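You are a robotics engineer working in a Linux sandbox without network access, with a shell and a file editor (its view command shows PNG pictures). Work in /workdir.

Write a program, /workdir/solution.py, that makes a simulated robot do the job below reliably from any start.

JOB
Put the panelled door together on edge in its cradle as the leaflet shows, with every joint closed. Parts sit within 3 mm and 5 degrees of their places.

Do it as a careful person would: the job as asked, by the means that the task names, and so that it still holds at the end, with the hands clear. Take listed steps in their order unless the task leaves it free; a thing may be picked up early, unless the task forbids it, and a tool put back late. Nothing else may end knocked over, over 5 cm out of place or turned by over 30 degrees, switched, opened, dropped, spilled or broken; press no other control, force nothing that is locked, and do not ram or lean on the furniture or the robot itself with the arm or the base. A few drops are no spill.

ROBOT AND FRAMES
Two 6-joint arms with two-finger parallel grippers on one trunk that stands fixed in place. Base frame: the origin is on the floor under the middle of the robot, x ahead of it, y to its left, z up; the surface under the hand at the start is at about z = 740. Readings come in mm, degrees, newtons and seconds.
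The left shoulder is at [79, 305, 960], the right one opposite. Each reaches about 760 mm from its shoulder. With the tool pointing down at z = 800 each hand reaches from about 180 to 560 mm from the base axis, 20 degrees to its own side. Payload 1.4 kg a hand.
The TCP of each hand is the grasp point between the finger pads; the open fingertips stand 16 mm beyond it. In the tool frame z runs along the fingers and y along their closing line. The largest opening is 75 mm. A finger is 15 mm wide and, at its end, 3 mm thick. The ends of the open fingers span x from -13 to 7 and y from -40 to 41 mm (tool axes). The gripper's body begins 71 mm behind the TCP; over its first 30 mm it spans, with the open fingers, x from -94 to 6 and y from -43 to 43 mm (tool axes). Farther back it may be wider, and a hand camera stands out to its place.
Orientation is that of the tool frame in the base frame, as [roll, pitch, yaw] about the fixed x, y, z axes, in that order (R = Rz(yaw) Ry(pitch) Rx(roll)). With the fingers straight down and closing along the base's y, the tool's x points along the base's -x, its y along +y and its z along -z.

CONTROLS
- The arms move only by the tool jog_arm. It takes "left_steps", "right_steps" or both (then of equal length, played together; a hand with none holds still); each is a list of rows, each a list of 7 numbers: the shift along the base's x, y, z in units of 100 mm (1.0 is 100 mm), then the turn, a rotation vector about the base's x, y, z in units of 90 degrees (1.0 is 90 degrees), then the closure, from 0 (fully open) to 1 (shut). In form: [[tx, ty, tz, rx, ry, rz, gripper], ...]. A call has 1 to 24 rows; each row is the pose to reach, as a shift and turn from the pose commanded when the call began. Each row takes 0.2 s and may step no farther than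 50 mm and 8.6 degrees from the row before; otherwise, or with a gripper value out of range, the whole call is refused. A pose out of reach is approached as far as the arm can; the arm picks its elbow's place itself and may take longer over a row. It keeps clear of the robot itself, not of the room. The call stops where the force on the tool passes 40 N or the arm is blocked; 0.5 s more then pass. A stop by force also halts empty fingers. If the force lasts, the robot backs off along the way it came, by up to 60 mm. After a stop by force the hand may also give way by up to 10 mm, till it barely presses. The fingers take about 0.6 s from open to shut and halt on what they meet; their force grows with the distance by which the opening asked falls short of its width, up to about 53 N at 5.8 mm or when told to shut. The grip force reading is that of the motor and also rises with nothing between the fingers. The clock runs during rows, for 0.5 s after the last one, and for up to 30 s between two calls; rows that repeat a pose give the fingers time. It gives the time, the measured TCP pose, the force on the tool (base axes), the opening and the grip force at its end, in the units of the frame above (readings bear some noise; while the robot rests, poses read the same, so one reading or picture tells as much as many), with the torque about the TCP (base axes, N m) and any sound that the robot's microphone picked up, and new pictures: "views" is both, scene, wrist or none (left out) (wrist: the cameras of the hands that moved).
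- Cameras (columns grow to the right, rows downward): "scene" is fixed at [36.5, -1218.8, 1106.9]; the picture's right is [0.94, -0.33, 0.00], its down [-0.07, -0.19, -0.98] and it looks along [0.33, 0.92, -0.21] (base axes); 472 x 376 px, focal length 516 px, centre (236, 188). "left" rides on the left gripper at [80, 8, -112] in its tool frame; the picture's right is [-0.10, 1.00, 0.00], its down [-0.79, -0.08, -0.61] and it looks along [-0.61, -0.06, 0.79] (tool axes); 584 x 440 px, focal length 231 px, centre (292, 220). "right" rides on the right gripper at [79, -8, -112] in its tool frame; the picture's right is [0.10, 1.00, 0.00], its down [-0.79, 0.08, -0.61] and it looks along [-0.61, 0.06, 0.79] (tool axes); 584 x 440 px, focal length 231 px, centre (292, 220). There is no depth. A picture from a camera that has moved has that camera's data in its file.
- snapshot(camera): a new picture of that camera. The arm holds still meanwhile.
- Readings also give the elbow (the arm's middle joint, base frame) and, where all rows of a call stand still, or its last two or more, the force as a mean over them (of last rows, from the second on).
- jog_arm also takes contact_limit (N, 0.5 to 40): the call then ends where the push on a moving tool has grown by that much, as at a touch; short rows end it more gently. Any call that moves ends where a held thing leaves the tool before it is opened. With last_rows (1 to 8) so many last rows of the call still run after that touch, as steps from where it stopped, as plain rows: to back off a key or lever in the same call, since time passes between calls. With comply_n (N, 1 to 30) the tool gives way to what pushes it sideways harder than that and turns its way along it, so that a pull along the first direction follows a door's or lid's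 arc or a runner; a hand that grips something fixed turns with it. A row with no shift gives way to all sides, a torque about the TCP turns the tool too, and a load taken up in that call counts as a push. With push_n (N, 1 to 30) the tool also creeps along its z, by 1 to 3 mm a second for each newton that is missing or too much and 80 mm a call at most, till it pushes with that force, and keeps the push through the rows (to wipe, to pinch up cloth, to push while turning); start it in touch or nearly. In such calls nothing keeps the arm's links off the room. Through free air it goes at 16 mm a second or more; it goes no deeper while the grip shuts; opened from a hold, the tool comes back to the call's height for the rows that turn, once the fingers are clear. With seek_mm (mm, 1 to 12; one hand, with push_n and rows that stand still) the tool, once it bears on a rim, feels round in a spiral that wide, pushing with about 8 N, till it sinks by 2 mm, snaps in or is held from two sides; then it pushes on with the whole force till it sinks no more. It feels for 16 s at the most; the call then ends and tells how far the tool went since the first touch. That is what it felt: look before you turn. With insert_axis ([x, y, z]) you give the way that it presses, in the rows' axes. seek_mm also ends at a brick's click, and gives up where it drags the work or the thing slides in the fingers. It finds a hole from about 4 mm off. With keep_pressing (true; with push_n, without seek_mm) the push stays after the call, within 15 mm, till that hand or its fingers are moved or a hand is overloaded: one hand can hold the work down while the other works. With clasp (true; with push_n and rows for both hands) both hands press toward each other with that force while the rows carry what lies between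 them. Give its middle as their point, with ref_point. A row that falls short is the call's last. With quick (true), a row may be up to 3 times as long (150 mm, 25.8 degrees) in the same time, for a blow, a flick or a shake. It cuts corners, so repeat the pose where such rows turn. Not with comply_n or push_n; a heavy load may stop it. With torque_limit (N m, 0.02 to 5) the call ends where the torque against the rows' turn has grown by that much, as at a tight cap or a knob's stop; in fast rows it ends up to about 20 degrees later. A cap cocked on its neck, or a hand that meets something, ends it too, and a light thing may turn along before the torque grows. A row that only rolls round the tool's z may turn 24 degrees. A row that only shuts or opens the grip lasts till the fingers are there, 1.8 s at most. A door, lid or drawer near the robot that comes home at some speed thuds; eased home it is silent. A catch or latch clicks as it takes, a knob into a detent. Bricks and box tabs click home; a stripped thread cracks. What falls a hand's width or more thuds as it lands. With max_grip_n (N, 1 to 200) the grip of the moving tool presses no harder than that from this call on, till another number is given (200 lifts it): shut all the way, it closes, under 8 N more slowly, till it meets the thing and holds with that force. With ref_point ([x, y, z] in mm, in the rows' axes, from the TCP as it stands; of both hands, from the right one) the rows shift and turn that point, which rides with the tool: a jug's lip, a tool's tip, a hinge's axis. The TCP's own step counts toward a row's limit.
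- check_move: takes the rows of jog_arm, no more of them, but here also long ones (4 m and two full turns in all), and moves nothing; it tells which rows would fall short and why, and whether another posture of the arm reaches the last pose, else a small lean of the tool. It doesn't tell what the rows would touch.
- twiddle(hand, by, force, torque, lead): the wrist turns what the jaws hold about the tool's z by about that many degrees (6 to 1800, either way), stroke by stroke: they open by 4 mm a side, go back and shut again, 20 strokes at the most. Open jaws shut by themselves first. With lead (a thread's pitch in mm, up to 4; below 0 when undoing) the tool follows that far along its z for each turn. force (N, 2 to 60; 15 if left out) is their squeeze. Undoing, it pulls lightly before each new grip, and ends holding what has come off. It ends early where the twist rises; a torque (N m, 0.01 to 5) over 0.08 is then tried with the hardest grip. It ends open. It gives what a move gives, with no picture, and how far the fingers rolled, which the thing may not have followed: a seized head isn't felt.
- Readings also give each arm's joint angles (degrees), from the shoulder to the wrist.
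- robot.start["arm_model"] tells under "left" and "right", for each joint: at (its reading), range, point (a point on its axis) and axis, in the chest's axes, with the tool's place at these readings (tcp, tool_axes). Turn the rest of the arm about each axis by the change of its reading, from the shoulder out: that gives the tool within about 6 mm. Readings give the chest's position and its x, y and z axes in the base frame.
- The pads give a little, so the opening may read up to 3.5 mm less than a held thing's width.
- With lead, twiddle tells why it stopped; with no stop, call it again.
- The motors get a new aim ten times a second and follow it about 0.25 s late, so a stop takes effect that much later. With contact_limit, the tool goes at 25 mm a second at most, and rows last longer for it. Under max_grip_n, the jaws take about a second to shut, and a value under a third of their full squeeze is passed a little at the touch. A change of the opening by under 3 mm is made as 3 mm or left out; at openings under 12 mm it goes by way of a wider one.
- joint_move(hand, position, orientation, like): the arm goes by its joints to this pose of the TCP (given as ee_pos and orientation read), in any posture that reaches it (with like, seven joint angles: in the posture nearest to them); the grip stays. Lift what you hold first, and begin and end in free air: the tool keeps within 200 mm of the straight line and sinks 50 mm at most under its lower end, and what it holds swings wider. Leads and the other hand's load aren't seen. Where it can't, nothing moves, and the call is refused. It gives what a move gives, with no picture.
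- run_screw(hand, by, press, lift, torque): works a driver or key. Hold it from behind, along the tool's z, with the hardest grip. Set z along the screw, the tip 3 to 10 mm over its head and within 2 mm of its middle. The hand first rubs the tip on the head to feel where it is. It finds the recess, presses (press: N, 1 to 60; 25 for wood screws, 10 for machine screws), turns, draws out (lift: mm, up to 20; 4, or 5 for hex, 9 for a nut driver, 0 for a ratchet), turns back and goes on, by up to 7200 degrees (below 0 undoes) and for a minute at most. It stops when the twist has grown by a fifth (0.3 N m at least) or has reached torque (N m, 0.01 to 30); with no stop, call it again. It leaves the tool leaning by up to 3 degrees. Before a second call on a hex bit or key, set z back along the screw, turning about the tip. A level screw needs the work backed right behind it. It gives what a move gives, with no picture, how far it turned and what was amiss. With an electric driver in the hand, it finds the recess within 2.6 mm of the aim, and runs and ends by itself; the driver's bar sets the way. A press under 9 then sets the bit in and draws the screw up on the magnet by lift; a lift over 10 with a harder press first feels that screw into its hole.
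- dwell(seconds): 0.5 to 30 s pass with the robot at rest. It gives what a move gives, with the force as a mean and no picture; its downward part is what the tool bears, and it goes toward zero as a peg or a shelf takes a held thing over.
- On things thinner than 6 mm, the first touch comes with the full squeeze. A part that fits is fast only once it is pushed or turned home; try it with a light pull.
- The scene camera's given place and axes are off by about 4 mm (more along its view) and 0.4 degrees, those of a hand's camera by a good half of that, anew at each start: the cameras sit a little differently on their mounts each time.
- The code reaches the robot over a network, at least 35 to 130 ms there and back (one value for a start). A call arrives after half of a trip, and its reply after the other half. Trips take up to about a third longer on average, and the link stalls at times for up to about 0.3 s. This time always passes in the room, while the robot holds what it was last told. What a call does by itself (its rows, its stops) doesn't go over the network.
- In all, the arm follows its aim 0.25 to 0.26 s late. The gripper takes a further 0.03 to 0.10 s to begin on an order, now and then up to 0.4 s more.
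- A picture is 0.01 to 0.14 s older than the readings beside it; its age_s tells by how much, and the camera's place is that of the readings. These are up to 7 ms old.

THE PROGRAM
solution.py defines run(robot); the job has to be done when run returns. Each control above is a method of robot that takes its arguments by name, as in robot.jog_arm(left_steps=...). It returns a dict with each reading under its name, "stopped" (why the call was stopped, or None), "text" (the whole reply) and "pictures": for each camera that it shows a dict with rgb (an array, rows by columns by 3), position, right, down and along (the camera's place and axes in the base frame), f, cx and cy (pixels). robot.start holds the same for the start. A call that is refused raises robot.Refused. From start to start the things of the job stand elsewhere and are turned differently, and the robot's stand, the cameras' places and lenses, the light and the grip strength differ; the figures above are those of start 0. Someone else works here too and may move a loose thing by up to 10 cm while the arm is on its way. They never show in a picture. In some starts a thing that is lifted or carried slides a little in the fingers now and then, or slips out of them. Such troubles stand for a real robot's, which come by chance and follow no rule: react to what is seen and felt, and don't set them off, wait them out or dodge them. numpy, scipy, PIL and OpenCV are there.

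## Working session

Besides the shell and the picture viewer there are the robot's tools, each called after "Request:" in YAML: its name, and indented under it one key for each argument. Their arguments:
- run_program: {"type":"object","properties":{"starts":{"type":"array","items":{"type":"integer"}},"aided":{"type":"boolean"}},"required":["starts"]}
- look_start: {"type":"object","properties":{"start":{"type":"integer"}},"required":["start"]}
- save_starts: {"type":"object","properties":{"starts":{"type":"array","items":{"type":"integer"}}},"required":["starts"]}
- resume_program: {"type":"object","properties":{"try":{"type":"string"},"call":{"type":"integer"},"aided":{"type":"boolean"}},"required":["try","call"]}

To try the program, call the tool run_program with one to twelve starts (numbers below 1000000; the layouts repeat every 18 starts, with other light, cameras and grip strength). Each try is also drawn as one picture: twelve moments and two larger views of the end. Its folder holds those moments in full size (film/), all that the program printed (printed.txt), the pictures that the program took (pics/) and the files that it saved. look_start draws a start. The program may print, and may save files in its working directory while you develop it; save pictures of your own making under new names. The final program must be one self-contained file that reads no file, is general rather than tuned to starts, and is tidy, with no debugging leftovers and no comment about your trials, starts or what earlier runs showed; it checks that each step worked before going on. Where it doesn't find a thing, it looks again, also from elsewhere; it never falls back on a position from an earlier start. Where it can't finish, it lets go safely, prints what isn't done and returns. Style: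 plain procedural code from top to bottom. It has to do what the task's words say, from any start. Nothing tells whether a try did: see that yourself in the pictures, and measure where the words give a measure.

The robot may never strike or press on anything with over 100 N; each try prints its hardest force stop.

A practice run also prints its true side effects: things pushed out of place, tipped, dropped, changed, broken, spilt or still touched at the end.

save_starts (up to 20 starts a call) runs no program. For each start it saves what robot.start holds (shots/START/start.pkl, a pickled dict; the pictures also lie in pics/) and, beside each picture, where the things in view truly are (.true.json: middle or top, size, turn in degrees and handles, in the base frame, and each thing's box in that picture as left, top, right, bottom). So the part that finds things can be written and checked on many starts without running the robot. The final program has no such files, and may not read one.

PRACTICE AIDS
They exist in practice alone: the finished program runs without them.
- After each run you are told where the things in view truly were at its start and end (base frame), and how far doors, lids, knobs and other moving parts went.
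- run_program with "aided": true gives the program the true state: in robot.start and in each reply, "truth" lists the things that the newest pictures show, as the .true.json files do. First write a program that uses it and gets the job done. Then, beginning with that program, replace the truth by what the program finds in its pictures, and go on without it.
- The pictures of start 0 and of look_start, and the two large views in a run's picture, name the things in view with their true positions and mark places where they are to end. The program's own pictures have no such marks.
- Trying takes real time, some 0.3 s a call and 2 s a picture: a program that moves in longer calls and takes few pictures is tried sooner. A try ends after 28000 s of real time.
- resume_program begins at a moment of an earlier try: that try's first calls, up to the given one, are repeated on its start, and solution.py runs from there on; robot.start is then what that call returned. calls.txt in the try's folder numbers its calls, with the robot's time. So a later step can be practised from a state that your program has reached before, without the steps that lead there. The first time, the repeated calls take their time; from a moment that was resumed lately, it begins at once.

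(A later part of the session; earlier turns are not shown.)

Request:
run_program:
  starts: [192,193,194,195,196,197,198,199,200,201,202,203]

```text
start 192: the program ran to its end; ended at 875 s after 778 calls; force stops 0; side effects: none; picture: runs/053_start192/film.png
truly, at the start (base frame, mm): ash stile middle [417.0, 230.0, 758.0], turned 23.0 degrees; ash stile middle [485.0, 373.0, 758.0], turned 9.0 degrees; ash rail middle [342.0, -151.0, 750.0], turned -120.0 degrees; ash rail middle [452.0, -407.0, 750.0], turned -125.0 degrees; ash muntin middle [348.0, -248.0, 750.0], turned -91.0 degrees; walnut panel middle [621.0, -275.0, 823.0], turned -53.0 degrees; walnut panel middle [663.0, -243.0, 823.0], turned -53.0 degrees; panel holder middle [642.0, -259.0, 752.0], turned -53.0 degrees
truly, at the end (base frame, mm): ash stile middle [470.0, 20.0, 770.0], turned -90.0 degrees; ash stile middle [470.0, 20.0, 944.0], turned -90.0 degrees; ash rail middle [470.0, 142.0, 857.0], turned -90.0 degrees; ash rail middle [470.0, -102.0, 857.0], turned 90.0 degrees; ash muntin middle [470.0, 20.0, 857.0], turned -90.0 degrees; walnut panel middle [470.0, 79.0, 856.0], turned 90.0 degrees; walnut panel middle [470.0, -40.0, 856.0], turned 90.0 degrees; model drawer middle [326.0, 645.0, 760.0], turned -87.0 degrees; model drawer middle [439.0, 645.0, 760.0], turned -90.0 degrees; striped model door middle [331.0, 775.0, 793.0], turned -90.0 degrees; striped model door middle [369.0, 775.0, 793.0], turned -90.0 degrees; narrow model backboard middle [411.0, 775.0, 793.0], turned -90.0 degrees; narrow model backboard middle [449.0, 775.0, 793.0], turned -90.0 degrees; back holder middle [430.0, 775.0, 753.0], turned -90.0 degrees; wide model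 backboard middle [487.0, 775.0, 793.0], turned -90.0 degrees; model drawer middle [552.0, 645.0, 760.0], turned -93.0 degrees
The door is together.

start 193: the program ran to its end; ended at 932 s after 766 calls; force stops 0; side effects: none; picture: runs/053_start193/film.png
truly, at the start (base frame, mm): ash stile middle [306.0, 219.0, 758.0], turned -165.0 degrees; ash stile middle [354.0, 339.0, 758.0], turned -3.0 degrees; ash rail middle [267.0, -245.0, 750.0], turned -100.0 degrees; ash rail middle [258.0, -442.0, 750.0], turned -78.0 degrees; ash muntin middle [275.0, -330.0, 750.0], turned -90.0 degrees; walnut panel middle [425.0, -317.0, 823.0], turned -76.0 degrees; walnut panel middle [476.0, -305.0, 823.0], turned -76.0 degrees; model drawer middle [339.0, 595.0, 760.0], turned -90.0 degrees; panel holder middle [450.0, -311.0, 752.0], turned -76.0 degrees; model drawer middle [226.0, 595.0, 760.0], turned -87.0 degrees; model drawer middle [452.0, 596.0, 760.0], turned -93.0 degrees; narrow model backboard middle [311.0, 725.0, 793.0], turned -90.0 degrees; striped model door middle [269.0, 725.0, 793.0], turned -90.0 degrees; narrow model backboard middle [349.0, 725.0, 793.0], turned -90.0 degrees; striped model door middle [231.0, 725.0, 793.0], turned -90.0 degrees; wide model backboard middle [387.0, 725.0, 793.0], turned -90.0 degrees
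truly, at the end (base frame, mm): ash stile middle [370.0, -29.0, 770.0], turned 90.0 degrees; ash stile middle [370.0, -29.0, 944.0], turned -90.0 degrees; ash rail middle [370.0, 93.0, 857.0], turned -90.0 degrees; ash rail middle [370.0, -151.0, 857.0], turned 90.0 degrees; ash muntin middle [370.0, -30.0, 857.0], turned 90.0 degrees; walnut panel middle [370.0, 31.0, 856.0], turned -90.0 degrees; walnut panel middle [370.0, -90.0, 856.0], turned 90.0 degrees; model drawer middle [226.0, 595.0, 760.0], turned -87.0 degrees; model drawer middle [339.0, 595.0, 760.0], turned -90.0 degrees; striped model door middle [231.0, 725.0, 793.0], turned -90.0 degrees; striped model door middle [269.0, 725.0, 793.0], turned -90.0 degrees; narrow model backboard middle [311.0, 725.0, 793.0], turned -90.0 degrees; narrow model backboard middle [349.0, 725.0, 793.0], turned -90.0 degrees; wide model backboard middle [387.0, 725.0, 793.0], turned -90.0 degrees; model drawer middle [452.0, 596.0, 760.0], turned -93.0 degrees; back holder middle [330.0, 725.0, 753.0], turned -90.0 degrees
The door is together.

start 194: the program ran to its end; ended at 1141 s after 1091 calls; force stops 0; side effects: none; picture: runs/053_start194/film.png
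truly, at the start (base frame, mm): ash stile middle [345.0, 138.0, 758.0], turned -68.0 degrees; ash stile middle [400.0, 386.0, 758.0], turned 1.0 degrees; ash rail middle [338.0, -181.0, 750.0], turned -93.0 degrees; ash rail middle [358.0, -320.0, 750.0], turned -103.0 degrees; ash muntin middle [359.0, -243.0, 750.0], turned -92.0 degrees; walnut panel middle [646.0, -178.0, 823.0], turned -87.0 degrees; walnut panel middle [697.0, -175.0, 823.0], turned -87.0 degrees; panel holder middle [672.0, -176.0, 752.0], turned -87.0 degrees
truly, at the end (base frame, mm): ash stile middle [470.0, 70.0, 770.0], turned -90.0 degrees; ash stile middle [470.0, 70.0, 944.0], turned -90.0 degrees; ash rail middle [470.0, -52.0, 857.0], turned 90.0 degrees; ash rail middle [470.0, 192.0, 857.0], turned -90.0 degrees; ash muntin middle [470.0, 70.0, 857.0], turned -90.0 degrees; walnut panel middle [470.0, 129.0, 856.0], turned -90.0 degrees; walnut panel middle [469.0, 10.0, 856.0], turned -90.0 degrees; model drawer middle [326.0, 695.0, 760.0], turned -87.0 degrees; model drawer middle [439.0, 695.0, 760.0], turned -90.0 degrees; striped model door middle [331.0, 825.0, 793.0], turned -90.0 degrees; striped model door middle [369.0, 825.0, 793.0], turned -90.0 degrees
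The door is together.

start 195: the program ran to its end; ended at 918 s after 768 calls; force stops 0; side effects: none; picture: runs/053_start195/film.png
truly, at the start (base frame, mm): ash stile middle [463.0, 332.0, 758.0], turned 150.0 degrees; ash stile middle [444.0, 487.0, 758.0], turned -7.0 degrees; ash rail middle [305.0, -127.0, 750.0], turned -81.0 degrees; ash rail middle [413.0, -317.0, 750.0], turned -96.0 degrees; ash muntin middle [410.0, -231.0, 750.0], turned -95.0 degrees; walnut panel middle [511.0, -98.0, 823.0], turned -94.0 degrees; walnut panel middle [563.0, -102.0, 823.0], turned -94.0 degrees; panel holder middle [537.0, -100.0, 752.0], turned -94.0 degrees; leaflet middle [732.0, 147.0, 873.0], turned -89.0 degrees
truly, at the end (base frame, mm): ash stile middle [420.0, 120.0, 770.0], turned 90.0 degrees; ash stile middle [419.0, 120.0, 944.0], turned -90.0 degrees; ash rail middle [420.0, 242.0, 857.0], turned -90.0 degrees; ash rail middle [420.0, -2.0, 857.0], turned 90.0 degrees; ash muntin middle [420.0, 120.0, 857.0], turned -90.0 degrees; walnut panel middle [420.0, 179.0, 856.0], turned -90.0 degrees; walnut panel middle [420.0, 59.0, 856.0], turned -90.0 degrees; model drawer middle [276.0, 745.0, 760.0], turned -87.0 degrees; model drawer middle [389.0, 745.0, 760.0], turned -90.0 degrees; striped model door middle [281.0, 875.0, 793.0], turned -90.0 degrees
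Trying again: the second rail has slipped out of the right hand.
Trying again: the muntin has slipped out of the right hand.
The door is together.

start 196: the program ran to its end; ended at 706 s after 620 calls; force stops 0; side effects: none; picture: runs/053_start196/film.png
truly, at the start (base frame, mm): ash stile middle [307.0, 257.0, 758.0], turned 89.0 degrees; ash stile middle [433.0, 462.0, 758.0], turned -10.0 degrees; ash rail middle [341.0, -90.0, 750.0], turned -114.0 degrees; ash rail middle [434.0, -283.0, 750.0], turned -91.0 degrees; ash muntin middle [283.0, -220.0, 750.0], turned -88.0 degrees; walnut panel middle [530.0, -147.0, 823.0], turned -74.0 degrees; walnut panel middle [580.0, -133.0, 823.0], turned -74.0 degrees
truly, at the end (base frame, mm): ash stile middle [420.0, 120.0, 770.0], turned -90.0 degrees; ash stile middle [420.0, 120.0, 944.0], turned 90.0 degrees; ash rail middle [420.0, 242.0, 857.0], turned -90.0 degrees; ash rail middle [420.0, -2.0, 857.0], turned 90.0 degrees; ash muntin middle [420.0, 120.0, 857.0], turned -90.0 degrees; walnut panel middle [420.0, 181.0, 856.0], turned -90.0 degrees; walnut panel middle [420.0, 60.0, 856.0], turned -90.0 degrees
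Trying again: something is in the way of the left hand.
Trying again: something is in the way of the left hand.
The door is together.

start 197: the program ran to its end; ended at 1545 s after 1429 calls; force stops 0; side effects: none; picture: runs/053_start197/film.png
truly, at the start (base frame, mm): ash stile middle [325.0, 594.0, 758.0], turned -154.0 degrees; ash stile middle [334.0, 349.0, 758.0], turned 21.0 degrees; ash rail middle [344.0, -100.0, 750.0], turned -99.0 degrees; ash rail middle [367.0, -304.0, 750.0], turned -125.0 degrees; ash muntin middle [389.0, -184.0, 750.0], turned -78.0 degrees; walnut panel middle [532.0, -141.0, 823.0], turned -88.0 degrees; walnut panel middle [584.0, -139.0, 823.0], turned -88.0 degrees; leaflet middle [680.0, 229.0, 873.0], turned -96.0 degrees
truly, at the end (base frame, mm): ash stile middle [370.0, 120.0, 770.0], turned 90.0 degrees; ash stile middle [370.0, 119.0, 944.0], turned -90.0 degrees; ash rail middle [370.0, 242.0, 857.0], turned -90.0 degrees; ash rail middle [370.0, -3.0, 857.0], turned 90.0 degrees; ash muntin middle [370.0, 119.0, 857.0], turned 90.0 degrees; walnut panel middle [370.0, 180.0, 856.0], turned -90.0 degrees; walnut panel middle [370.0, 59.0, 856.0], turned -90.0 degrees; model drawer middle [226.0, 745.0, 760.0], turned -87.0 degrees; model drawer middle [339.0, 745.0, 760.0], turned -90.0 degrees; model drawer middle [452.0, 745.0, 760.0], turned -93.0 degrees
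Trying again: the muntin has slipped out of the right hand.
Trying again: the first panel has slipped out of the right hand.
The door is together.

start 198: the program ran to its end; ended at 962 s after 744 calls; force stops 0; side effects: none; picture: runs/053_start198/film.png
truly, at the start (base frame, mm): ash stile middle [597.0, 9.0, 758.0], turned -73.0 degrees; ash stile middle [494.0, 339.0, 758.0], turned 25.0 degrees; ash rail middle [347.0, -213.0, 750.0], turned -106.0 degrees; ash rail middle [339.0, -420.0, 750.0], turned -97.0 degrees; ash muntin middle [338.0, -339.0, 750.0], turned -79.0 degrees; walnut panel middle [544.0, -334.0, 823.0], turned -123.0 degrees; walnut panel middle [588.0, -363.0, 823.0], turned -123.0 degrees; model drawer middle [326.0, 595.0, 760.0], turned -87.0 degrees; panel holder middle [566.0, -348.0, 752.0], turned -123.0 degrees; model drawer middle [439.0, 595.0, 760.0], turned -90.0 degrees; striped model door middle [331.0, 725.0, 793.0], turned -90.0 degrees; model drawer middle [552.0, 595.0, 760.0], turned -93.0 degrees; striped model door middle [369.0, 725.0, 793.0], turned -90.0 degrees; narrow model backboard middle [411.0, 725.0, 793.0], turned -90.0 degrees; narrow model backboard middle [449.0, 725.0, 793.0], turned -90.0 degrees; back holder middle [430.0, 725.0, 753.0], turned -90.0 degrees
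truly, at the end (base frame, mm): ash stile middle [470.0, -30.0, 770.0], turned -90.0 degrees; ash stile middle [470.0, -30.0, 944.0], turned -90.0 degrees; ash rail middle [470.0, 92.0, 857.0], turned -90.0 degrees; ash rail middle [470.0, -152.0, 857.0], turned 90.0 degrees; ash muntin middle [470.0, -30.0, 857.0], turned -90.0 degrees; walnut panel middle [470.0, 31.0, 856.0], turned -90.0 degrees; walnut panel middle [470.0, -89.0, 856.0], turned -90.0 degrees; model drawer middle [439.0, 595.0, 760.0], turned -90.0 degrees; narrow model backboard middle [411.0, 725.0, 793.0], turned -90.0 degrees; narrow model backboard middle [449.0, 725.0, 793.0], turned -90.0 degrees; back holder middle [430.0, 725.0, 753.0], turned -90.0 degrees; wide model backboard middle [487.0, 725.0, 793.0], turned -90.0 degrees; model drawer middle [552.0, 595.0, 760.0], turned -93.0 degrees; wide model backboard middle [525.0, 725.0, 793.0], turned -90.0 degrees; panel holder middle [564.0, -348.0, 752.0], turned -124.0 degrees
The door is together.

start 199: the program ran to its end; ended at 837 s after 729 calls; force stops 0; side effects: none; picture: runs/053_start199/film.png
truly, at the start (base frame, mm): ash stile middle [258.0, 57.0, 758.0], turned -84.0 degrees; ash stile middle [418.0, 417.0, 758.0], turned 17.0 degrees; ash rail middle [294.0, -136.0, 750.0], turned -90.0 degrees; ash rail middle [334.0, -365.0, 750.0], turned -79.0 degrees; ash muntin middle [263.0, -231.0, 750.0], turned -115.0 degrees; walnut panel middle [447.0, -241.0, 823.0], turned -67.0 degrees; walnut panel middle [495.0, -221.0, 823.0], turned -67.0 degrees; panel holder middle [471.0, -231.0, 752.0], turned -67.0 degrees; leaflet middle [600.0, 85.0, 873.0], turned -86.0 degrees
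truly, at the end (base frame, mm): ash stile middle [370.0, 70.0, 770.0], turned -90.0 degrees; ash stile middle [370.0, 71.0, 944.0], turned -90.0 degrees; ash rail middle [370.0, 193.0, 857.0], turned -90.0 degrees; ash rail middle [370.0, -51.0, 857.0], turned 90.0 degrees; ash muntin middle [370.0, 71.0, 857.0], turned -90.0 degrees; walnut panel middle [370.0, 132.0, 856.0], turned 90.0 degrees; walnut panel middle [370.0, 11.0, 856.0], turned 90.0 degrees; panel holder middle [471.0, -231.0, 752.0], turned -67.0 degrees
The door is together.

start 200: the program ran to its end; ended at 1645 s after 1976 calls; force stops 0; side effects: none; picture: runs/053_start200/film.png
truly, at the start (base frame, mm): ash stile middle [341.0, 245.0, 758.0], turned -127.0 degrees; ash stile middle [406.0, 425.0, 758.0], turned 3.0 degrees; ash rail middle [366.0, -121.0, 750.0], turned -99.0 degrees; ash rail middle [354.0, -349.0, 750.0], turned -91.0 degrees; ash muntin middle [393.0, -265.0, 750.0], turned -85.0 degrees; walnut panel middle [539.0, -269.0, 823.0], turned -107.0 degrees; walnut panel middle [589.0, -284.0, 823.0], turned -107.0 degrees; leaflet middle [751.0, 50.0, 873.0], turned -75.0 degrees
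truly, at the end (base frame, mm): ash stile middle [470.0, 70.0, 770.0], turned 90.0 degrees; ash stile middle [470.0, 70.0, 944.0], turned -90.0 degrees; ash rail middle [470.0, 192.0, 857.0], turned -90.0 degrees; ash rail middle [470.0, -52.0, 857.0], turned 90.0 degrees; ash muntin middle [470.0, 70.0, 857.0], turned 90.0 degrees; walnut panel middle [470.0, 130.0, 856.0], turned -90.0 degrees; walnut panel middle [470.0, 11.0, 856.0], turned -90.0 degrees
The door is together.

start 201: the program ran to its end; ended at 1064 s after 838 calls; force stops 0; side effects: none; picture: runs/053_start201/film.png
truly, at the start (base frame, mm): ash stile middle [549.0, 30.0, 758.0], turned -91.0 degrees; ash stile middle [560.0, 311.0, 758.0], turned -13.0 degrees; ash rail middle [432.0, -258.0, 750.0], turned -105.0 degrees; ash rail middle [431.0, -454.0, 750.0], turned -72.0 degrees; ash muntin middle [433.0, -369.0, 750.0], turned -92.0 degrees; walnut panel middle [633.0, -328.0, 823.0], turned -122.0 degrees; walnut panel middle [677.0, -356.0, 823.0], turned -122.0 degrees; panel holder middle [655.0, -342.0, 752.0], turned -122.0 degrees
truly, at the end (base frame, mm): ash stile middle [470.0, -30.0, 770.0], turned -90.0 degrees; ash stile middle [470.0, -31.0, 944.0], turned -90.0 degrees; ash rail middle [470.0, 91.0, 857.0], turned -90.0 degrees; ash rail middle [471.0, -152.0, 857.0], turned 90.0 degrees; ash muntin middle [470.0, -31.0, 857.0], turned -90.0 degrees; walnut panel middle [470.0, 29.0, 856.0], turned -90.0 degrees; walnut panel middle [470.0, -91.0, 856.0], turned -90.0 degrees; model drawer middle [326.0, 595.0, 760.0], turned -87.0 degrees; striped model door middle [331.0, 725.0, 793.0], turned -90.0 degrees; model drawer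 middle [439.0, 595.0, 760.0], turned -90.0 degrees; striped model door middle [369.0, 725.0, 793.0], turned -90.0 degrees; narrow model backboard middle [411.0, 725.0, 793.0], turned -90.0 degrees; narrow model backboard middle [449.0, 725.0, 793.0], turned -90.0 degrees; back holder middle [430.0, 725.0, 753.0], turned -90.0 degrees; model drawer middle [552.0, 595.0, 760.0], turned -93.0 degrees
Trying again: the first rail has slipped out of the right hand.
The door is together.

start 202: the program ran to its end; ended at 1059 s after 828 calls; force stops 0; side effects: none; picture: runs/053_start202/film.png
truly, at the start (base frame, mm): ash stile middle [388.0, 395.0, 758.0], turned -7.0 degrees; ash stile middle [391.0, 483.0, 758.0], turned 8.0 degrees; ash rail middle [302.0, -63.0, 750.0], turned -94.0 degrees; ash rail middle [348.0, -222.0, 750.0], turned -75.0 degrees; ash muntin middle [360.0, -124.0, 750.0], turned -93.0 degrees; walnut panel middle [516.0, -107.0, 823.0], turned -118.0 degrees; walnut panel middle [562.0, -131.0, 823.0], turned -118.0 degrees; panel holder middle [539.0, -119.0, 752.0], turned -118.0 degrees; leaflet middle [682.0, 313.0, 873.0], turned -99.0 degrees
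truly, at the end (base frame, mm): ash stile middle [420.0, 170.0, 770.0], turned -90.0 degrees; ash stile middle [391.0, 483.0, 758.0], turned 8.0 degrees; ash rail middle [420.0, 48.0, 857.0], turned 90.0 degrees; ash rail middle [420.0, 292.0, 857.0], turned -90.0 degrees; ash muntin middle [420.0, 170.0, 857.0], turned 90.0 degrees; walnut panel middle [420.0, 231.0, 856.0], turned -90.0 degrees; walnut panel middle [507.0, 95.0, 750.0], turned -166.0 degrees; model drawer middle [276.0, 795.0, 760.0], turned -87.0 degrees; model drawer middle [389.0, 795.0, 760.0], turned -90.0 degrees
Trying again: the first rail has slipped out of the right hand.
Trying again: the second panel has slipped out of the right hand.
Trying again: no hand can bring the second panel to its place.
Trying again: no hand can bring the second panel to its place.
Trying again: no hand can bring the second panel to its place.
Trying again: no hand can bring the second panel to its place.
Trying again: no hand can bring the second panel to its place.
Trying again: no hand can bring the second panel to its place.
Trying again: no hand can bring the second panel to its place.
Trying again: no hand can bring the second panel to its place.
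Trying again: no hand can bring the second panel to its place.
Trying again: no hand can bring the second panel to its place.
Not seen in place: second panel, top stile.

start 203: the program ran to its end; ended at 903 s after 756 calls; force stops 0; side effects: none; picture: runs/053_start203/film.png
truly, at the start (base frame, mm): ash stile middle [615.0, 158.0, 758.0], turned 104.0 degrees; ash stile middle [523.0, 384.0, 758.0], turned -5.0 degrees; ash rail middle [355.0, -48.0, 750.0], turned -85.0 degrees; ash rail middle [494.0, -253.0, 750.0], turned -69.0 degrees; ash muntin middle [384.0, -168.0, 750.0], turned -90.0 degrees; walnut panel middle [556.0, -97.0, 823.0], turned -98.0 degrees; walnut panel middle [607.0, -104.0, 823.0], turned -98.0 degrees; model drawer middle [326.0, 795.0, 760.0], turned -87.0 degrees
truly, at the end (base frame, mm): ash stile middle [470.0, 170.0, 770.0], turned 90.0 degrees; ash stile middle [470.0, 170.0, 944.0], turned -90.0 degrees; ash rail middle [470.0, 292.0, 857.0], turned -90.0 degrees; ash rail middle [470.0, 48.0, 857.0], turned 90.0 degrees; ash muntin middle [470.0, 170.0, 857.0], turned -90.0 degrees; walnut panel middle [470.0, 230.0, 856.0], turned -90.0 degrees; walnut panel middle [470.0, 111.0, 856.0], turned -90.0 degrees; model drawer middle [326.0, 795.0, 760.0], turned -87.0 degrees
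The door is together.
```

```bash
cd /workdir; python3 dev/stats.py '053*' | sed -E 's/ bs:.* fp:/ fp:/' | cut -c1-130; n=$(grep -n "second panel has slipped" runs/053_start202/out.txt | cut -d: -f1); sed -n "$((n-12)),$((n+32))p" runs/053_start202/out.txt | cut -c1-170
```

```text
053_start192 L12 OK 875s fp:Pc/ sp:Pc/ ts:PccccPc/w
053_start193 L13 OK 932s fp:hPc/ sp:Pc/ ts:Pcccc/w
053_start194 L14 OK 1141s fp:Pc/ sp:PPccccPc/ ts:Pc/w
053_start195 L15 OK 918s fp:P/ sp:P/ ts:Pc/ww
053_start196 L16 OK 705s fp:Pc/| sp:Pc/ ts:Pc/w
053_start197 L17 OK 1544s fp:PcPccc/ sp:hPcPc/ ts:P/w
053_start198 L0  OK 961s fp:P/ sp:Pc/ ts:PccccPPcc/w
053_start199 L1  OK 836s fp:PPcPPP/ sp:Pc/ ts:Pc/w
053_start200 L2  OK 1644s fp:PccPcPc/ sp:PcccPcccPPcPccc/ ts:PccccP/w
053_start201 L3  OK 1063s fp:Pc/ sp:Pc/ ts:Pccc/w
053_start202 L4  ? 1059s fp:Pc/ sp:|||||||||||
053_start203 L5  OK 902s fp:hPPPcPPc/ sp:P/ ts:PPPc/w
[337] look right cradle:185/0.75 topile:39/0.82 botile:167/0.60 holder:63/0.73 firnel:44/0.39 secnel:96/0.64 firail:103/0.73 secail:176/0.41 muntin:156/0.52 
[337] MARK checked 5 -0.6/-0.6 t=675.9 cpu=92 real=678 checks=210
[340] MARK sorted t=687.6 cpu=92 real=682 checks=213
[340] plan second panel r c1.9 p0,52 dir92/60 h12
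[344] look right cradle:164/0.81 topile:43/0.69 botile:27/0.46 holder:45/0.94 secnel:16/0.57 firail:30/0.64 secail:87/0.66 muntin:76/0.61 
[347] look right cradle:168/0.83 topile:43/0.72 botile:34/0.49 holder:45/0.98 firnel:1/0.71 secnel:55/0.66 firail:32/0.58 secail:93/0.68 muntin:80/0.69 
[349] hold second panel right True F=-7 -2 1 w=10.6
[356] look left holder:122/0.73 secnel:93/0.60 
[358] MARK freed True [ 539.38 -106.8   739.78] [ 22.22  -1.6  113.26]
[359] look right cradle:175/0.80 topile:37/0.78 botile:43/0.51 holder:31/1.03 firail:33/0.69 secail:102/0.69 muntin:90/0.69 
[359] MARK fetched second panel t=732.9 cpu=95 real=711 checks=226
[360] STOPPED stopped in row 6 (right hand): the held thing left the tool; the commanded pose is now the measured one
[360] MARK PRINT Trying again: the second panel has slipped out of the right hand.
[360] TRACE notice_drop:781 < send:816 < move:840 < move:2606 < move:2683 < travel:861 < bring:2159 < put_in:2388 < run:2514
[364] look left cradle:121/0.67 topile:106/0.63 botile:40/0.45 firail:66/0.58 
[369] look right cradle:91/0.53 topile:44/0.83 botile:83/0.59 firnel:8/0.25 firail:39/0.60 secail:79/0.53 muntin:134/0.69 
[374] look right holder:115/0.91 
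[376] look right cradle:36/0.97 holder:102/0.74 
[379] look right cradle:46/0.54 botile:37/0.55 holder:149/0.66 secail:16/0.36 muntin:11/0.56 
[381] look right cradle:44/0.44 botile:35/0.67 holder:94/1.08 secail:6/0.33 
[381] best second panel 4 [501. 109. 746.] [ 0.99 -0.16 -0.03] q0.57
[384] look left botile:117/0.57 holder:55/0.47 secail:128/0.52 muntin:79/0.28 LOST cradle
[387] look right cradle:197/0.72 topile:34/0.84 botile:59/0.58 firnel:2/0.72 firail:36/0.59 secail:49/0.36 muntin:46/0.65 
[387] best second panel 6 [501. 109. 749.] [ 0.99 -0.11  0.03] q0.53
[387] MARK tracked second panel True [501. 109. 749.] [ 0.99 -0.11  0.03] 
[387] MARK sorted t=790.9 cpu=109 real=762 checks=242
[387] plan second panel ----NONE----
[392] look right cradle:64/0.85 topile:3/1.06 holder:99/0.59 secnel:117/0.72 secail:58/0.81 
[396] look left cradle:121/0.72 topile:3/0.75 botile:203/0.61 secnel:121/0.34 firail:100/0.59 secail:14/0.14 muntin:95/0.58 
[399] look left cradle:116/0.68 botile:217/0.61 secnel:125/0.32 firail:62/0.59 secail:12/0.18 muntin:89/0.55 
[401] bear left [ -0.  -0. -10.] F=1 1 11 w=0.0
[402] look right cradle:67/0.88 holder:101/0.68 secnel:113/0.61 secail:21/0.72 
[412] hold second panel right False F=6 3 -2 w=54.9
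[413] bear left [0. 0. 2.] F=2 1 1 w=0.0
[417] MARK scooped second panel True None [501. 130. 540.]
[419] look left cradle:136/0.69 botile:153/0.58 holder:23/0.61 firnel:55/0.44 secail:130/0.43 muntin:67/0.47 
[421] look left cradle:108/0.78 topile:9/0.66 holder:65/0.50 
[423] look right cradle:143/0.83 topile:68/0.80 holder:101/0.84 firail:32/0.62 secail:123/0.58 muntin:40/0.46 LOST bottom stile
[425] look left cradle:95/0.62 holder:75/0.60 firail:16/0.38 muntin:33/0.52 LOST bottom stile
[425] best second panel 4 [502. 106. 751.] [ 0.99  0.15 -0.01] q0.42
[428] look left botile:141/0.61 holder:36/0.43 secail:150/0.55 muntin:69/0.44 LOST cradle
[430] look right cradle:56/0.67 topile:37/0.86 botile:33/0.51 holder:95/0.69 firail:43/0.59 secail:130/0.63 muntin:90/0.65 
[430] best second panel 6 [501. 107. 750.] [ 0.99 -0.11  0.03] q0.39
[430] MARK tracked second panel True [501. 107. 750.] [ 0.99 -0.11  0.03] 
[430] MARK sorted t=889.2 cpu=129 real=836 checks=270
```

View /workdir/runs/053_start202/film.png

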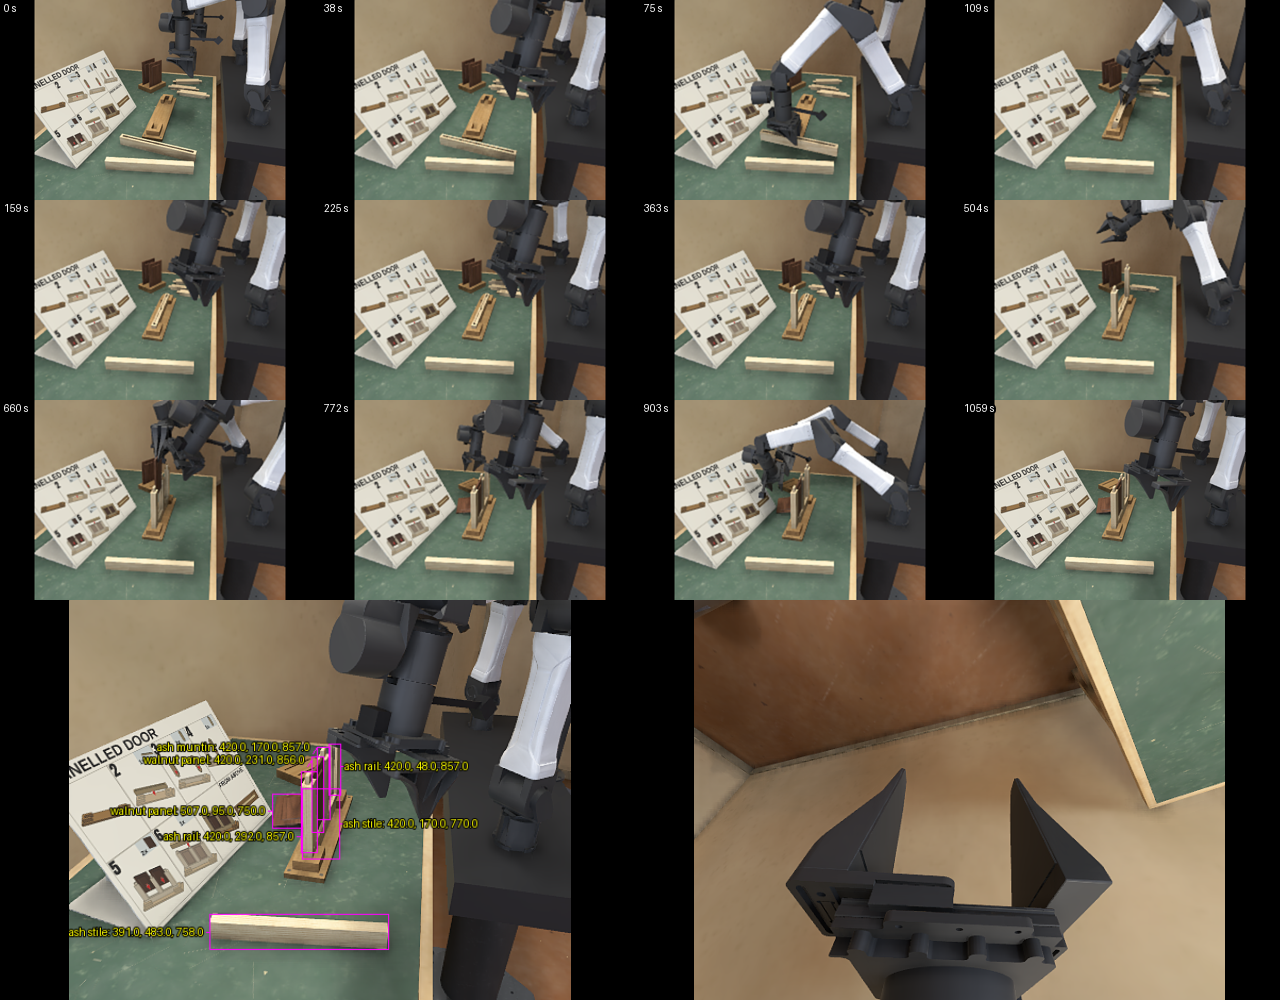

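```bash
cd /workdir && sed -n '/^def laid/,/^def hand_over/p' src/g_work.py
```

```text
def laid(name, T):
    """The pose in which a part comes to lie on the bare table."""
    half = MODELS[KINDS[name]]["high"].max(0)
    k = np.argmax(np.abs(T[2, :3]) * (half < 20))
    R = Rot.align_vectors([EZ], [T[:3, k] * np.sign(T[2, k])])[0].as_matrix()
    return pose(R @ T[:3, :3], (*T[:2, 3], TABLE + half[k]))


def touches(S, points):
    """Poses of a hand in which the lowest corner of its shut fingertips is at one of the points."""
    rng = np.random.default_rng(len(S.failures))
    R = Rot.from_euler("ZYZ", rng.uniform((-180, 115, -180), (180, 180, 180), (3000, 3)), degrees=True).as_matrix()
    tips = FINGERTIPS - np.clip(4 * R[:, 2], -1, 1) * (6, 2, 0)
    return pose(R, rng.choice(points, len(R)) - (R @ tips[..., None])[..., 0])


@cache
def scoop_paths(length, slope):
    """Turns that raise a panel from this slope, and tool poses that do it, in a level frame at its far edge."""
    level = [tool((14 - length, aside * (200 - length), 3), 0, 90, roll) @ pose(rot(skew * EY))
             for roll in (90, -90) for skew in range(-40, 41, 10) for aside in (-0.36, 0, 0.36)]
    x, _, z = rot(slope * EY) @ (-length, 0, 0)
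    low, turns, paths = max(z - 10, 5.5), [], []
    for end in np.maximum((30, 40, 50, 60), slope + 10):
        for T in pose(rot(end * EY)) @ np.array(level):
            tip = apply(T, FINGERTIPS - np.sign(T[2, 1]) * SCOOP_OPENING / 2 * EY)
            under = [(x - 15, tip[1], low + 37), (x - 12, tip[1], low), (x + 12, tip[1], low)]
            turns.append(pose(rot((end - slope) * EY)))
            paths.append(shifted(T, np.array([*under, tip, tip + 40 * EZ]) - tip))
    return np.array(turns), np.array(paths)


def roomy(S, hand, runs, cost, opening, boxes, margins, count):
    """Indices of the cheapest runs of tool poses that keep these margins from the boxes."""
    def has_room(k):
        return np.all(clearance(S, hand, solve(S, hand, runs[k]), hand_balls(opening), boxes) > margins)

    return [k for k, in cheapest(cost, has_room, count)]


def side_by_side(S, hand, path, touch):
    """Whether a hand can scoop along a path while the other one is at the pose touch."""
    Q, R = solve(S, hand, path[1:4]), solve(S, OTHER[hand], touch)
    scooper, helper = arm_bodies(S, hand, Q[0]) + arm_bodies(S, hand, Q[2]), arm_bodies(S, OTHER[hand], R[0])
    return (clearance(S, OTHER[hand], R, hand_balls(0), as_boxes(scooper)).min() > 20
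            and clearance(S, hand, Q, hand_balls(SCOOP_OPENING), as_boxes(helper)).min() > 20)


def scoops(S, name):
    """Ways to take a panel that lies flat: one hand presses on its far tongue, the other gets under the near one."""
    T, boxes, shut = where(S, name), obstacles(S, skip=name, berth=8), hand_balls(0)
    normal = T[:3, 0] * np.sign(T[2, 0])
    for edge in (50 * EY, -50 * EY, 75 * EZ, -75 * EZ) if name in PANELS else ():
        length, way = 2 * np.abs(edge).sum(), T[:3, :3] @ np.sign(edge)
        along, slope = np.cross(normal, way), -np.degrees(np.arcsin(way[2]))
        if abs(along[2]) > 0.2 or not -3 < slope < 50:
            continue
        F = pose(rot(-slope * along) @ np.array([way, along, normal]).T, apply(T, edge) - 3 * normal)
        turns, paths = (F @ poses for poses in scoop_paths(length, round(slope)))
        presses = touches(S, apply(T, edge) + 3 * normal - 6 * way + np.outer((-0.3, 0, 0.3), (200 - length) * along))
        upright, presses = turns @ inv(F) @ T, presses[presses[:, :3, 2] @ way < 0.2]
        presses = np.stack([presses, backed(presses, 45)], 1)
        path_cost, press_cost = (np.abs((poses[:, 0, :3, 3] - F[:3, 3]) @ along) / 40 for poses in (paths, presses))
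        path_cost += 3 * np.abs(paths[:, 0, :3, 2] @ along) - 3 * paths[:, 0, 2, 2]
        press_cost += presses[:, 0, :3, 2] @ (2 * way + 3 * EZ)
        for hand, helper in OTHER.items():
            cost = path_cost + awkward(S, hand, paths) + shunned(S, name, hand, paths[:, 3])
            help_cost = press_cost + awkward(S, helper, presses) + shunned(S, name, helper, presses[:, 0])
            some_paths = roomy(S, hand, paths, cost, SCOOP_OPENING, boxes, (10, 0, 0, 5, 5), 12)
            some_presses = roomy(S, helper, presses, help_cost, 0, boxes, 1, 60 * bool(some_paths))
            for k in some_paths:
                panel = as_boxes([(MODELS["panel"], upright[k])])
                fitting = (j for j in some_presses if gap(shut[shut[:, 2] < 0], presses[j, 0], panel) > 3
                           and side_by_side(S, hand, paths[k], presses[j]))
                for j in islice(fitting, 1):
                    poses = paths[k], presses[j, 0], F, upright[k]
                    yield cost[k] + help_cost[j], hand, *(inv(T) @ P for P in poses)


def scoop(S, name):
    """Takes a panel that lies about flat. Tells whether there was a way to try."""
    best = min(scoops(S, name), key=lambda option: option[0], default=None)
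    if best is None:
        return False
    _, hand, path, touch, edge, upright = best
    helper, T = OTHER[hand], where(S, name)
    S.failures += [(name, hand, T @ path[3]), (name, helper, T @ touch)]
    park(S, helper)
    set_fingers(S, hand, SCOOP_OPENING)
    travel(S, hand, solve(S, hand, T @ path[0]))
    look(S, hand)
    if name in S.missing or not reach_for(S, name, helper, backed(touch, 5), 0):
        return True
    T = where(S, name)
    path, touch, pivot, upright = (T @ P for P in (path, touch, edge @ pose(None, -18 * EX), upright))
    bear(S, helper, [touch] * 4, -10 * EZ, apply(touch, FINGERTIPS))
    tipped = turned(T, 7 * pivot[:3, 1] * (corners(S, name)[:, 2].max() < TABLE + 20), pivot[:3, 3])
    define(S, name, tipped, (2, 2, 0.3, 0.3, 3, 1), thing_state(S, name)[1], frame=pivot)
    look(S, hand)
    if np.ptp(corners(S, name)[:, 2]) > 15:
        settle(S, hand, path[1], 1.5)
        glide(S, hand, path[2], 4)
        glide(S, hand, path[3], 5)
        settle(S, hand, path[3], 4)
        define(S, name, upright, 1.0)
        close_on(S, name, hand, inv(upright) @ path[3])
    bear(S, helper, [hand_pose(S, helper)], 2 * EZ, apply(touch, FINGERTIPS))
    glide(S, helper, backed(hand_pose(S, helper), 50))
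    set_fingers(S, helper, 45)
    if S.arms[hand].holds:
        glide(S, hand, shifted(hand_pose(S, hand), 40 * EZ))
        loosen(S, name, (3, 0.1, 4, 0.3, 4, 0.3), hand_pose(S, hand))
        look(S, helper)
    else:
        lose(S, name)
    park(S, helper)
    return True


def can_take(S, name):
    """Whether a hand could easily pick a fallen part up or scoop it."""
    G, _ = pick_grasps(S, name)
    for hand in HANDS:
        cost, has_room = takings(S, name, hand, where(S, name) @ G, opening_for(S, name, G) + 8)
        if cheapest(np.where(cost < 3, cost, np.inf), has_room, 1):
            return True
    return any(scoops(S, name))


def drag_ways(S, name, tips):
    """Hands, tool poses and shifts, shortest first, that drag a part over the table to where it can be taken."""
    T, boxes, starts = where(S, name), obstacles(S, skip=name), touches(S, [tips])
    for length, angle in product((45, 80, 120, 170, 230), range(0, 360, 20)):
        way = length * rot(angle * EZ) @ EX
        path, trial = np.linspace(0, way, 9), fork(S)
        room = gap(part_balls(name, T), pose(None, path + 4 * EZ), boxes)
        if room.min() < min(room[0] - 1, 2) or T[0, 3] + way[0] < min(S.front + 40, T[0, 3]):
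            continue
        define(trial, name, laid(name, shifted(T, way)), 0.1)
        if gap(part_balls(name, where(trial, name)), pose(None, 8 * EZ), boxes) < 6 or not can_take(trial, name):
            continue
        poses = shifted(starts[:, None], np.vstack([path[::2] + 10 * EZ, 45 * EZ, way + 45 * EZ]))
        options = []
        for hand in HANDS:
            cost = awkward(S, hand, poses) + shunned(S, name, hand, starts) + 4 * starts[:, 2, 2]
            options += [(cost[k], hand, k) for k in roomy(S, hand, poses, cost, 0, boxes, 6, 1)]
        for _, hand, k in sorted(options)[:1]:
            yield hand, starts[k], way


def drag(S, name):
    """Drags a fallen part to a better place, with shut fingertips pressed on its top. Tells whether there is one."""
    T = where(S, name)
    tips = T[:3, 3] + EZ * min(MODELS[KINDS[name]]["high"][-1 if name in PANELS else 0] / (np.abs(T[2, :3]) + 1e-6))
    for hand, start, way in drag_ways(S, name, tips):
        S.failures.append((name, hand, start))
        park(S, OTHER[hand])
        set_fingers(S, hand, 0)
        travel(S, hand, solve(S, hand, shifted(start, 45 * EZ)))
        look(S, hand)
        start = shifted(start, (where(S, name) - T)[:3, 3])
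        settle(S, hand, shifted(start, 12 * EZ), 2)
        path = np.linspace(0, way, int(np.linalg.norm(way) / 20) + 2)
        for k, shift in enumerate(path):
            force = -5 * EZ + 3 * way / np.linalg.norm(way) * (k > 0)
            now = hand_pose(S, hand)
            bear(S, hand, line(now, shifted(start, shift), 8), force, apply(now, FINGERTIPS))
        define(S, name, shifted(T, way), 1.0)
        lose(S, name)
        bear(S, hand, [hand_pose(S, hand)], 2 * EZ, tips + way)
        glide(S, hand, shifted(hand_pose(S, hand), 70 * EZ))
        set_fingers(S, hand, 75)
        return True
    return False


# ---------------------------------------------------------------- fetching parts

def fetch(S, name):
    """Picks a part up, unless a hand has it already. Gives the plan for it."""
    for _ in range(10):
        if not any(arm.holds for arm in S.arms.values()):
            sort_sticks(S)
        plan, in_holder = plan_part(S, name), name in S.in_holder
        if S.things[name].hand:
            if plan is None:
                raise Trouble(f"no hand can bring the {name} to its place")
            return plan
        if plan is None:
            if name not in S.fallen or not (scoop(S, name) or drag(S, name)):
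                turn_round(S, name)
            continue
        park(S, OTHER[plan.hand])
        if in_holder:
            loosen(S, "holder", (1.5, 1.5, 0, 0, 0, 0.7))
        if not take(S, name, plan.hand, plan.grasp):
            continue
        if not in_holder:
            glide(S, plan.hand, shifted(hand_pose(S, plan.hand), 34 * EZ))
        if not in_holder or free_panel(S, name, plan.hand):
            look(S, plan.hand)
            return plan
    raise Trouble(f"I can't get hold of the {name}")


def hand_over(S, name, plan):
```

```bash
cd /workdir && awk -F'[][]' '$2>=430' runs/053_start202/out.txt | grep -v "plan second panel ----NONE" | cut -c1-150 | head -42; python3 dev/pv.py 053_start202 387,392,399,402,430,435 3 0.8; sed -n '/^def turn_round/,/^def free_panel/p' src/g_work.py | head -14
```

```text
[430] look right cradle:56/0.67 topile:37/0.86 botile:33/0.51 holder:95/0.69 firail:43/0.59 secail:130/0.63 muntin:90/0.65 
[430] best second panel 6 [501. 107. 750.] [ 0.99 -0.11  0.03] q0.39
[430] MARK tracked second panel True [501. 107. 750.] [ 0.99 -0.11  0.03] 
[430] MARK sorted t=889.2 cpu=129 real=836 checks=270
[430] MARK scooped second panel False None [501. 107. 750.]
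[430] MARK dragged second panel False [501. 107. 750.]
[430] MARK PRINT Trying again: no hand can bring the second panel to its place.
[430] TRACE turn_round:1829 < fetch:2064 < run:2510
[434] look left cradle:61/0.61 botile:143/0.65 holder:51/0.53 secnel:130/0.46 secail:126/0.53 muntin:71/0.46 
[440] look right cradle:49/0.80 topile:37/0.91 botile:32/0.51 holder:100/0.67 secnel:105/0.50 firail:43/0.58 secail:133/0.67 muntin:90/0.67 
[442] MARK sorted t=924.4 cpu=138 real=859 checks=278
[442] MARK scooped second panel False None [501. 107. 750.]
[442] MARK dragged second panel False [501. 107. 750.]
[442] MARK PRINT Trying again: no hand can bring the second panel to its place.
[442] TRACE turn_round:1829 < fetch:2064 < run:2510
[446] look left cradle:121/0.67 topile:105/0.63 botile:45/0.48 firail:68/0.60 
[450] look right  
[450] MARK sorted t=939.4 cpu=146 real=878 checks=282
[450] MARK scooped second panel False None [501. 107. 750.]
[450] MARK dragged second panel False [501. 107. 750.]
[450] MARK PRINT Trying again: no hand can bring the second panel to its place.
[450] TRACE turn_round:1829 < fetch:2064 < run:2510
[454] look left cradle:118/0.67 topile:105/0.65 botile:45/0.46 firail:68/0.60 
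[458] look right  
[458] MARK sorted t=954.4 cpu=154 real=895 checks=286
[458] MARK scooped second panel False None [501. 107. 750.]
[458] MARK dragged second panel False [501. 107. 750.]
[458] MARK PRINT Trying again: no hand can bring the second panel to its place.
[458] TRACE turn_round:1829 < fetch:2064 < run:2510
[462] look left cradle:123/0.67 topile:104/0.64 botile:45/0.48 firail:68/0.63 
[466] look right  
[466] MARK sorted t=969.8 cpu=162 real=914 checks=290
[466] MARK scooped second panel False None [501. 107. 750.]
[466] MARK dragged second panel False [501. 107. 750.]
[466] MARK PRINT Trying again: no hand can bring the second panel to its place.
[466] TRACE turn_round:1829 < fetch:2064 < run:2510
[470] look left cradle:120/0.66 topile:104/0.62 botile:47/0.47 firail:68/0.61 
[474] look right  
[474] MARK sorted t=984.8 cpu=170 real=932 checks=294
[474] MARK scooped second panel False None [501. 107. 750.]
[474] MARK dragged second panel False [501. 107. 750.]
[474] MARK PRINT Trying again: no hand can bring the second panel to its place.
def turn_round(S, name):
    """Turns a part that can't be taken as it lies, by pinching it askew. A panel turns its holder along."""
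    things = S.in_holder | {"holder"} if name in S.in_holder else {name}
    so_far, opening = S.holder_turn * (name in PANELS), GRIP_WIDTH[KINDS[name]] + 30
    before, options = where(S, min(things, key=len)), []
    G, dislike = all_grasps(KINDS[name])
    for angle in np.array([-24, -16, -8, 8, 16, 24]) - so_far:
        trial, cost = fork(S), abs(angle + so_far) / 8
        for thing in things:
            define(trial, thing, turned(where(S, thing), angle * EZ, where(S, name)[:3, 3]), 0.1)
        room = gap(part_balls(name, where(trial, name)), pose(None, 5 * EZ), obstacles(S, skip=name))
        if name not in PANELS and room < 3:
            continue
        for part in sorted(things - {"holder"}):Traceback (most recent call last):
  File "/workdir/dev/pv.py", line 17, in <module>
    raw=k.endswith('r');l=L[int(k.rstrip('r'))];S,v=state(l)
                                                    ~~~~~^^^
  File "/workdir/dev/pv.py", line 13, in state
    return S,take_view(S,l['args']['camera'])
                         ~~~~~~~~~^^^^^^^^^^
KeyError: 'camera'
```

View /workdir/dev/s.png

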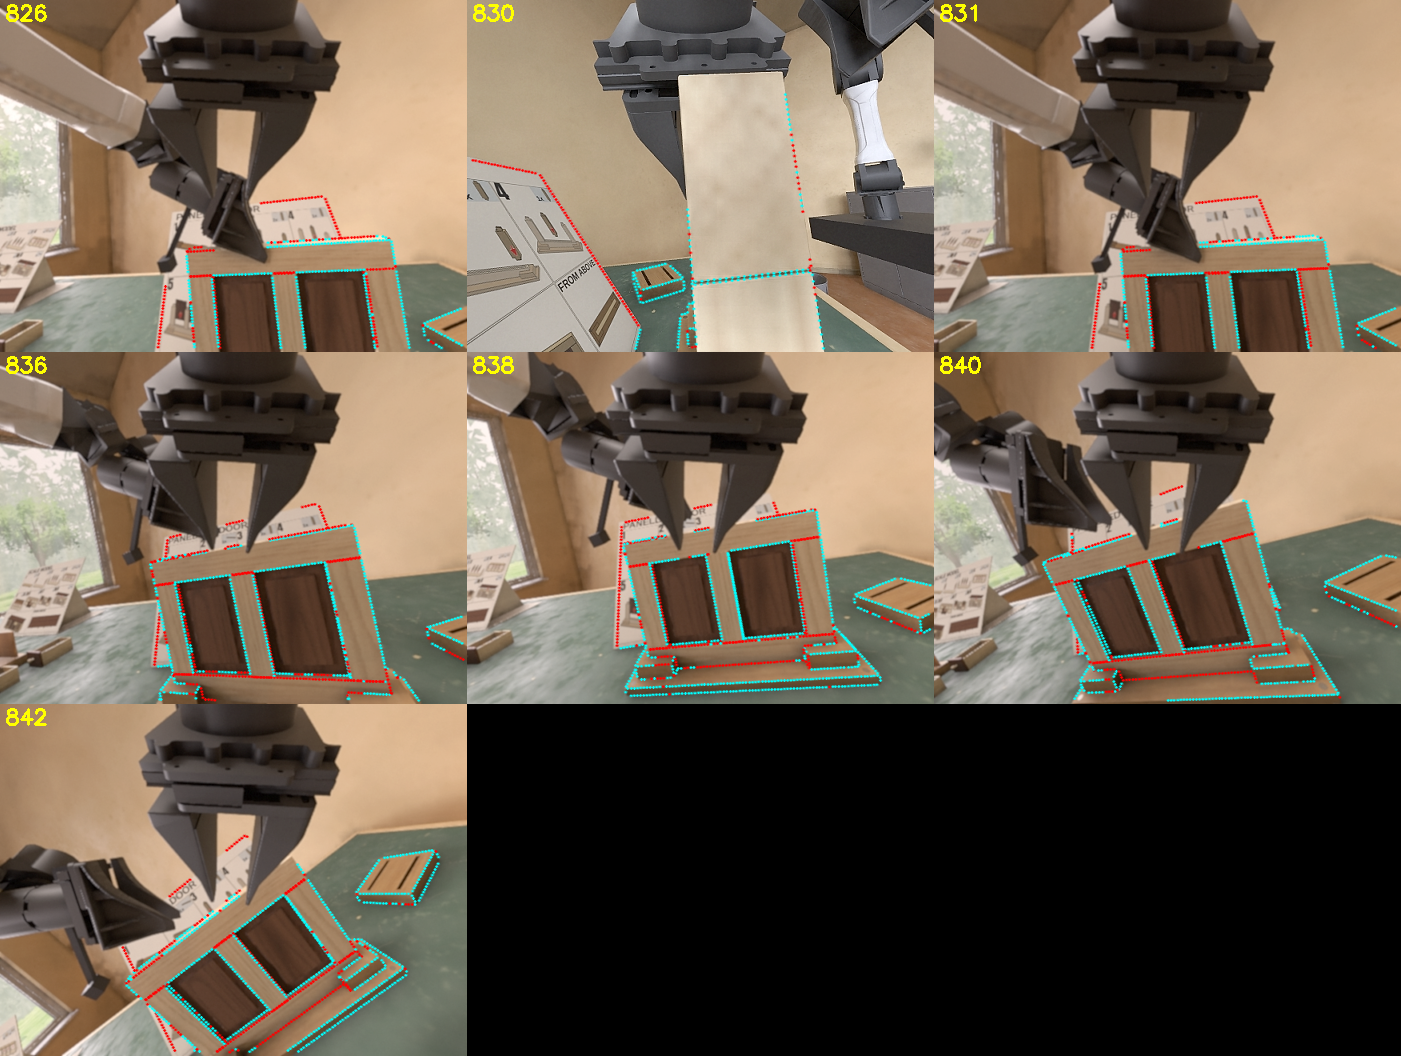

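```bash
cd /workdir && python3 dev/pv.py 053_start202 387,392,399,402,430,440 3 0.8; ls runs/053_start202/state_4*; sed -n '403,417p' runs/053_start202/calls.txt | cut -c1-60 | head -3
```

```text
runs/053_start202/state_40.pkl
runs/053_start202/state_430.pkl
runs/053_start202/state_442.pkl
runs/053_start202/state_450.pkl
runs/053_start202/state_458.pkl
runs/053_start202/state_466.pkl
runs/053_start202/state_474.pkl
runs/053_start202/state_482.pkl
runs/053_start202/state_490.pkl
runs/053_start202/state_498.pkl
403 527.4 s check_move
404 531.4 s jog_arm
405 531.4 s check_move
```

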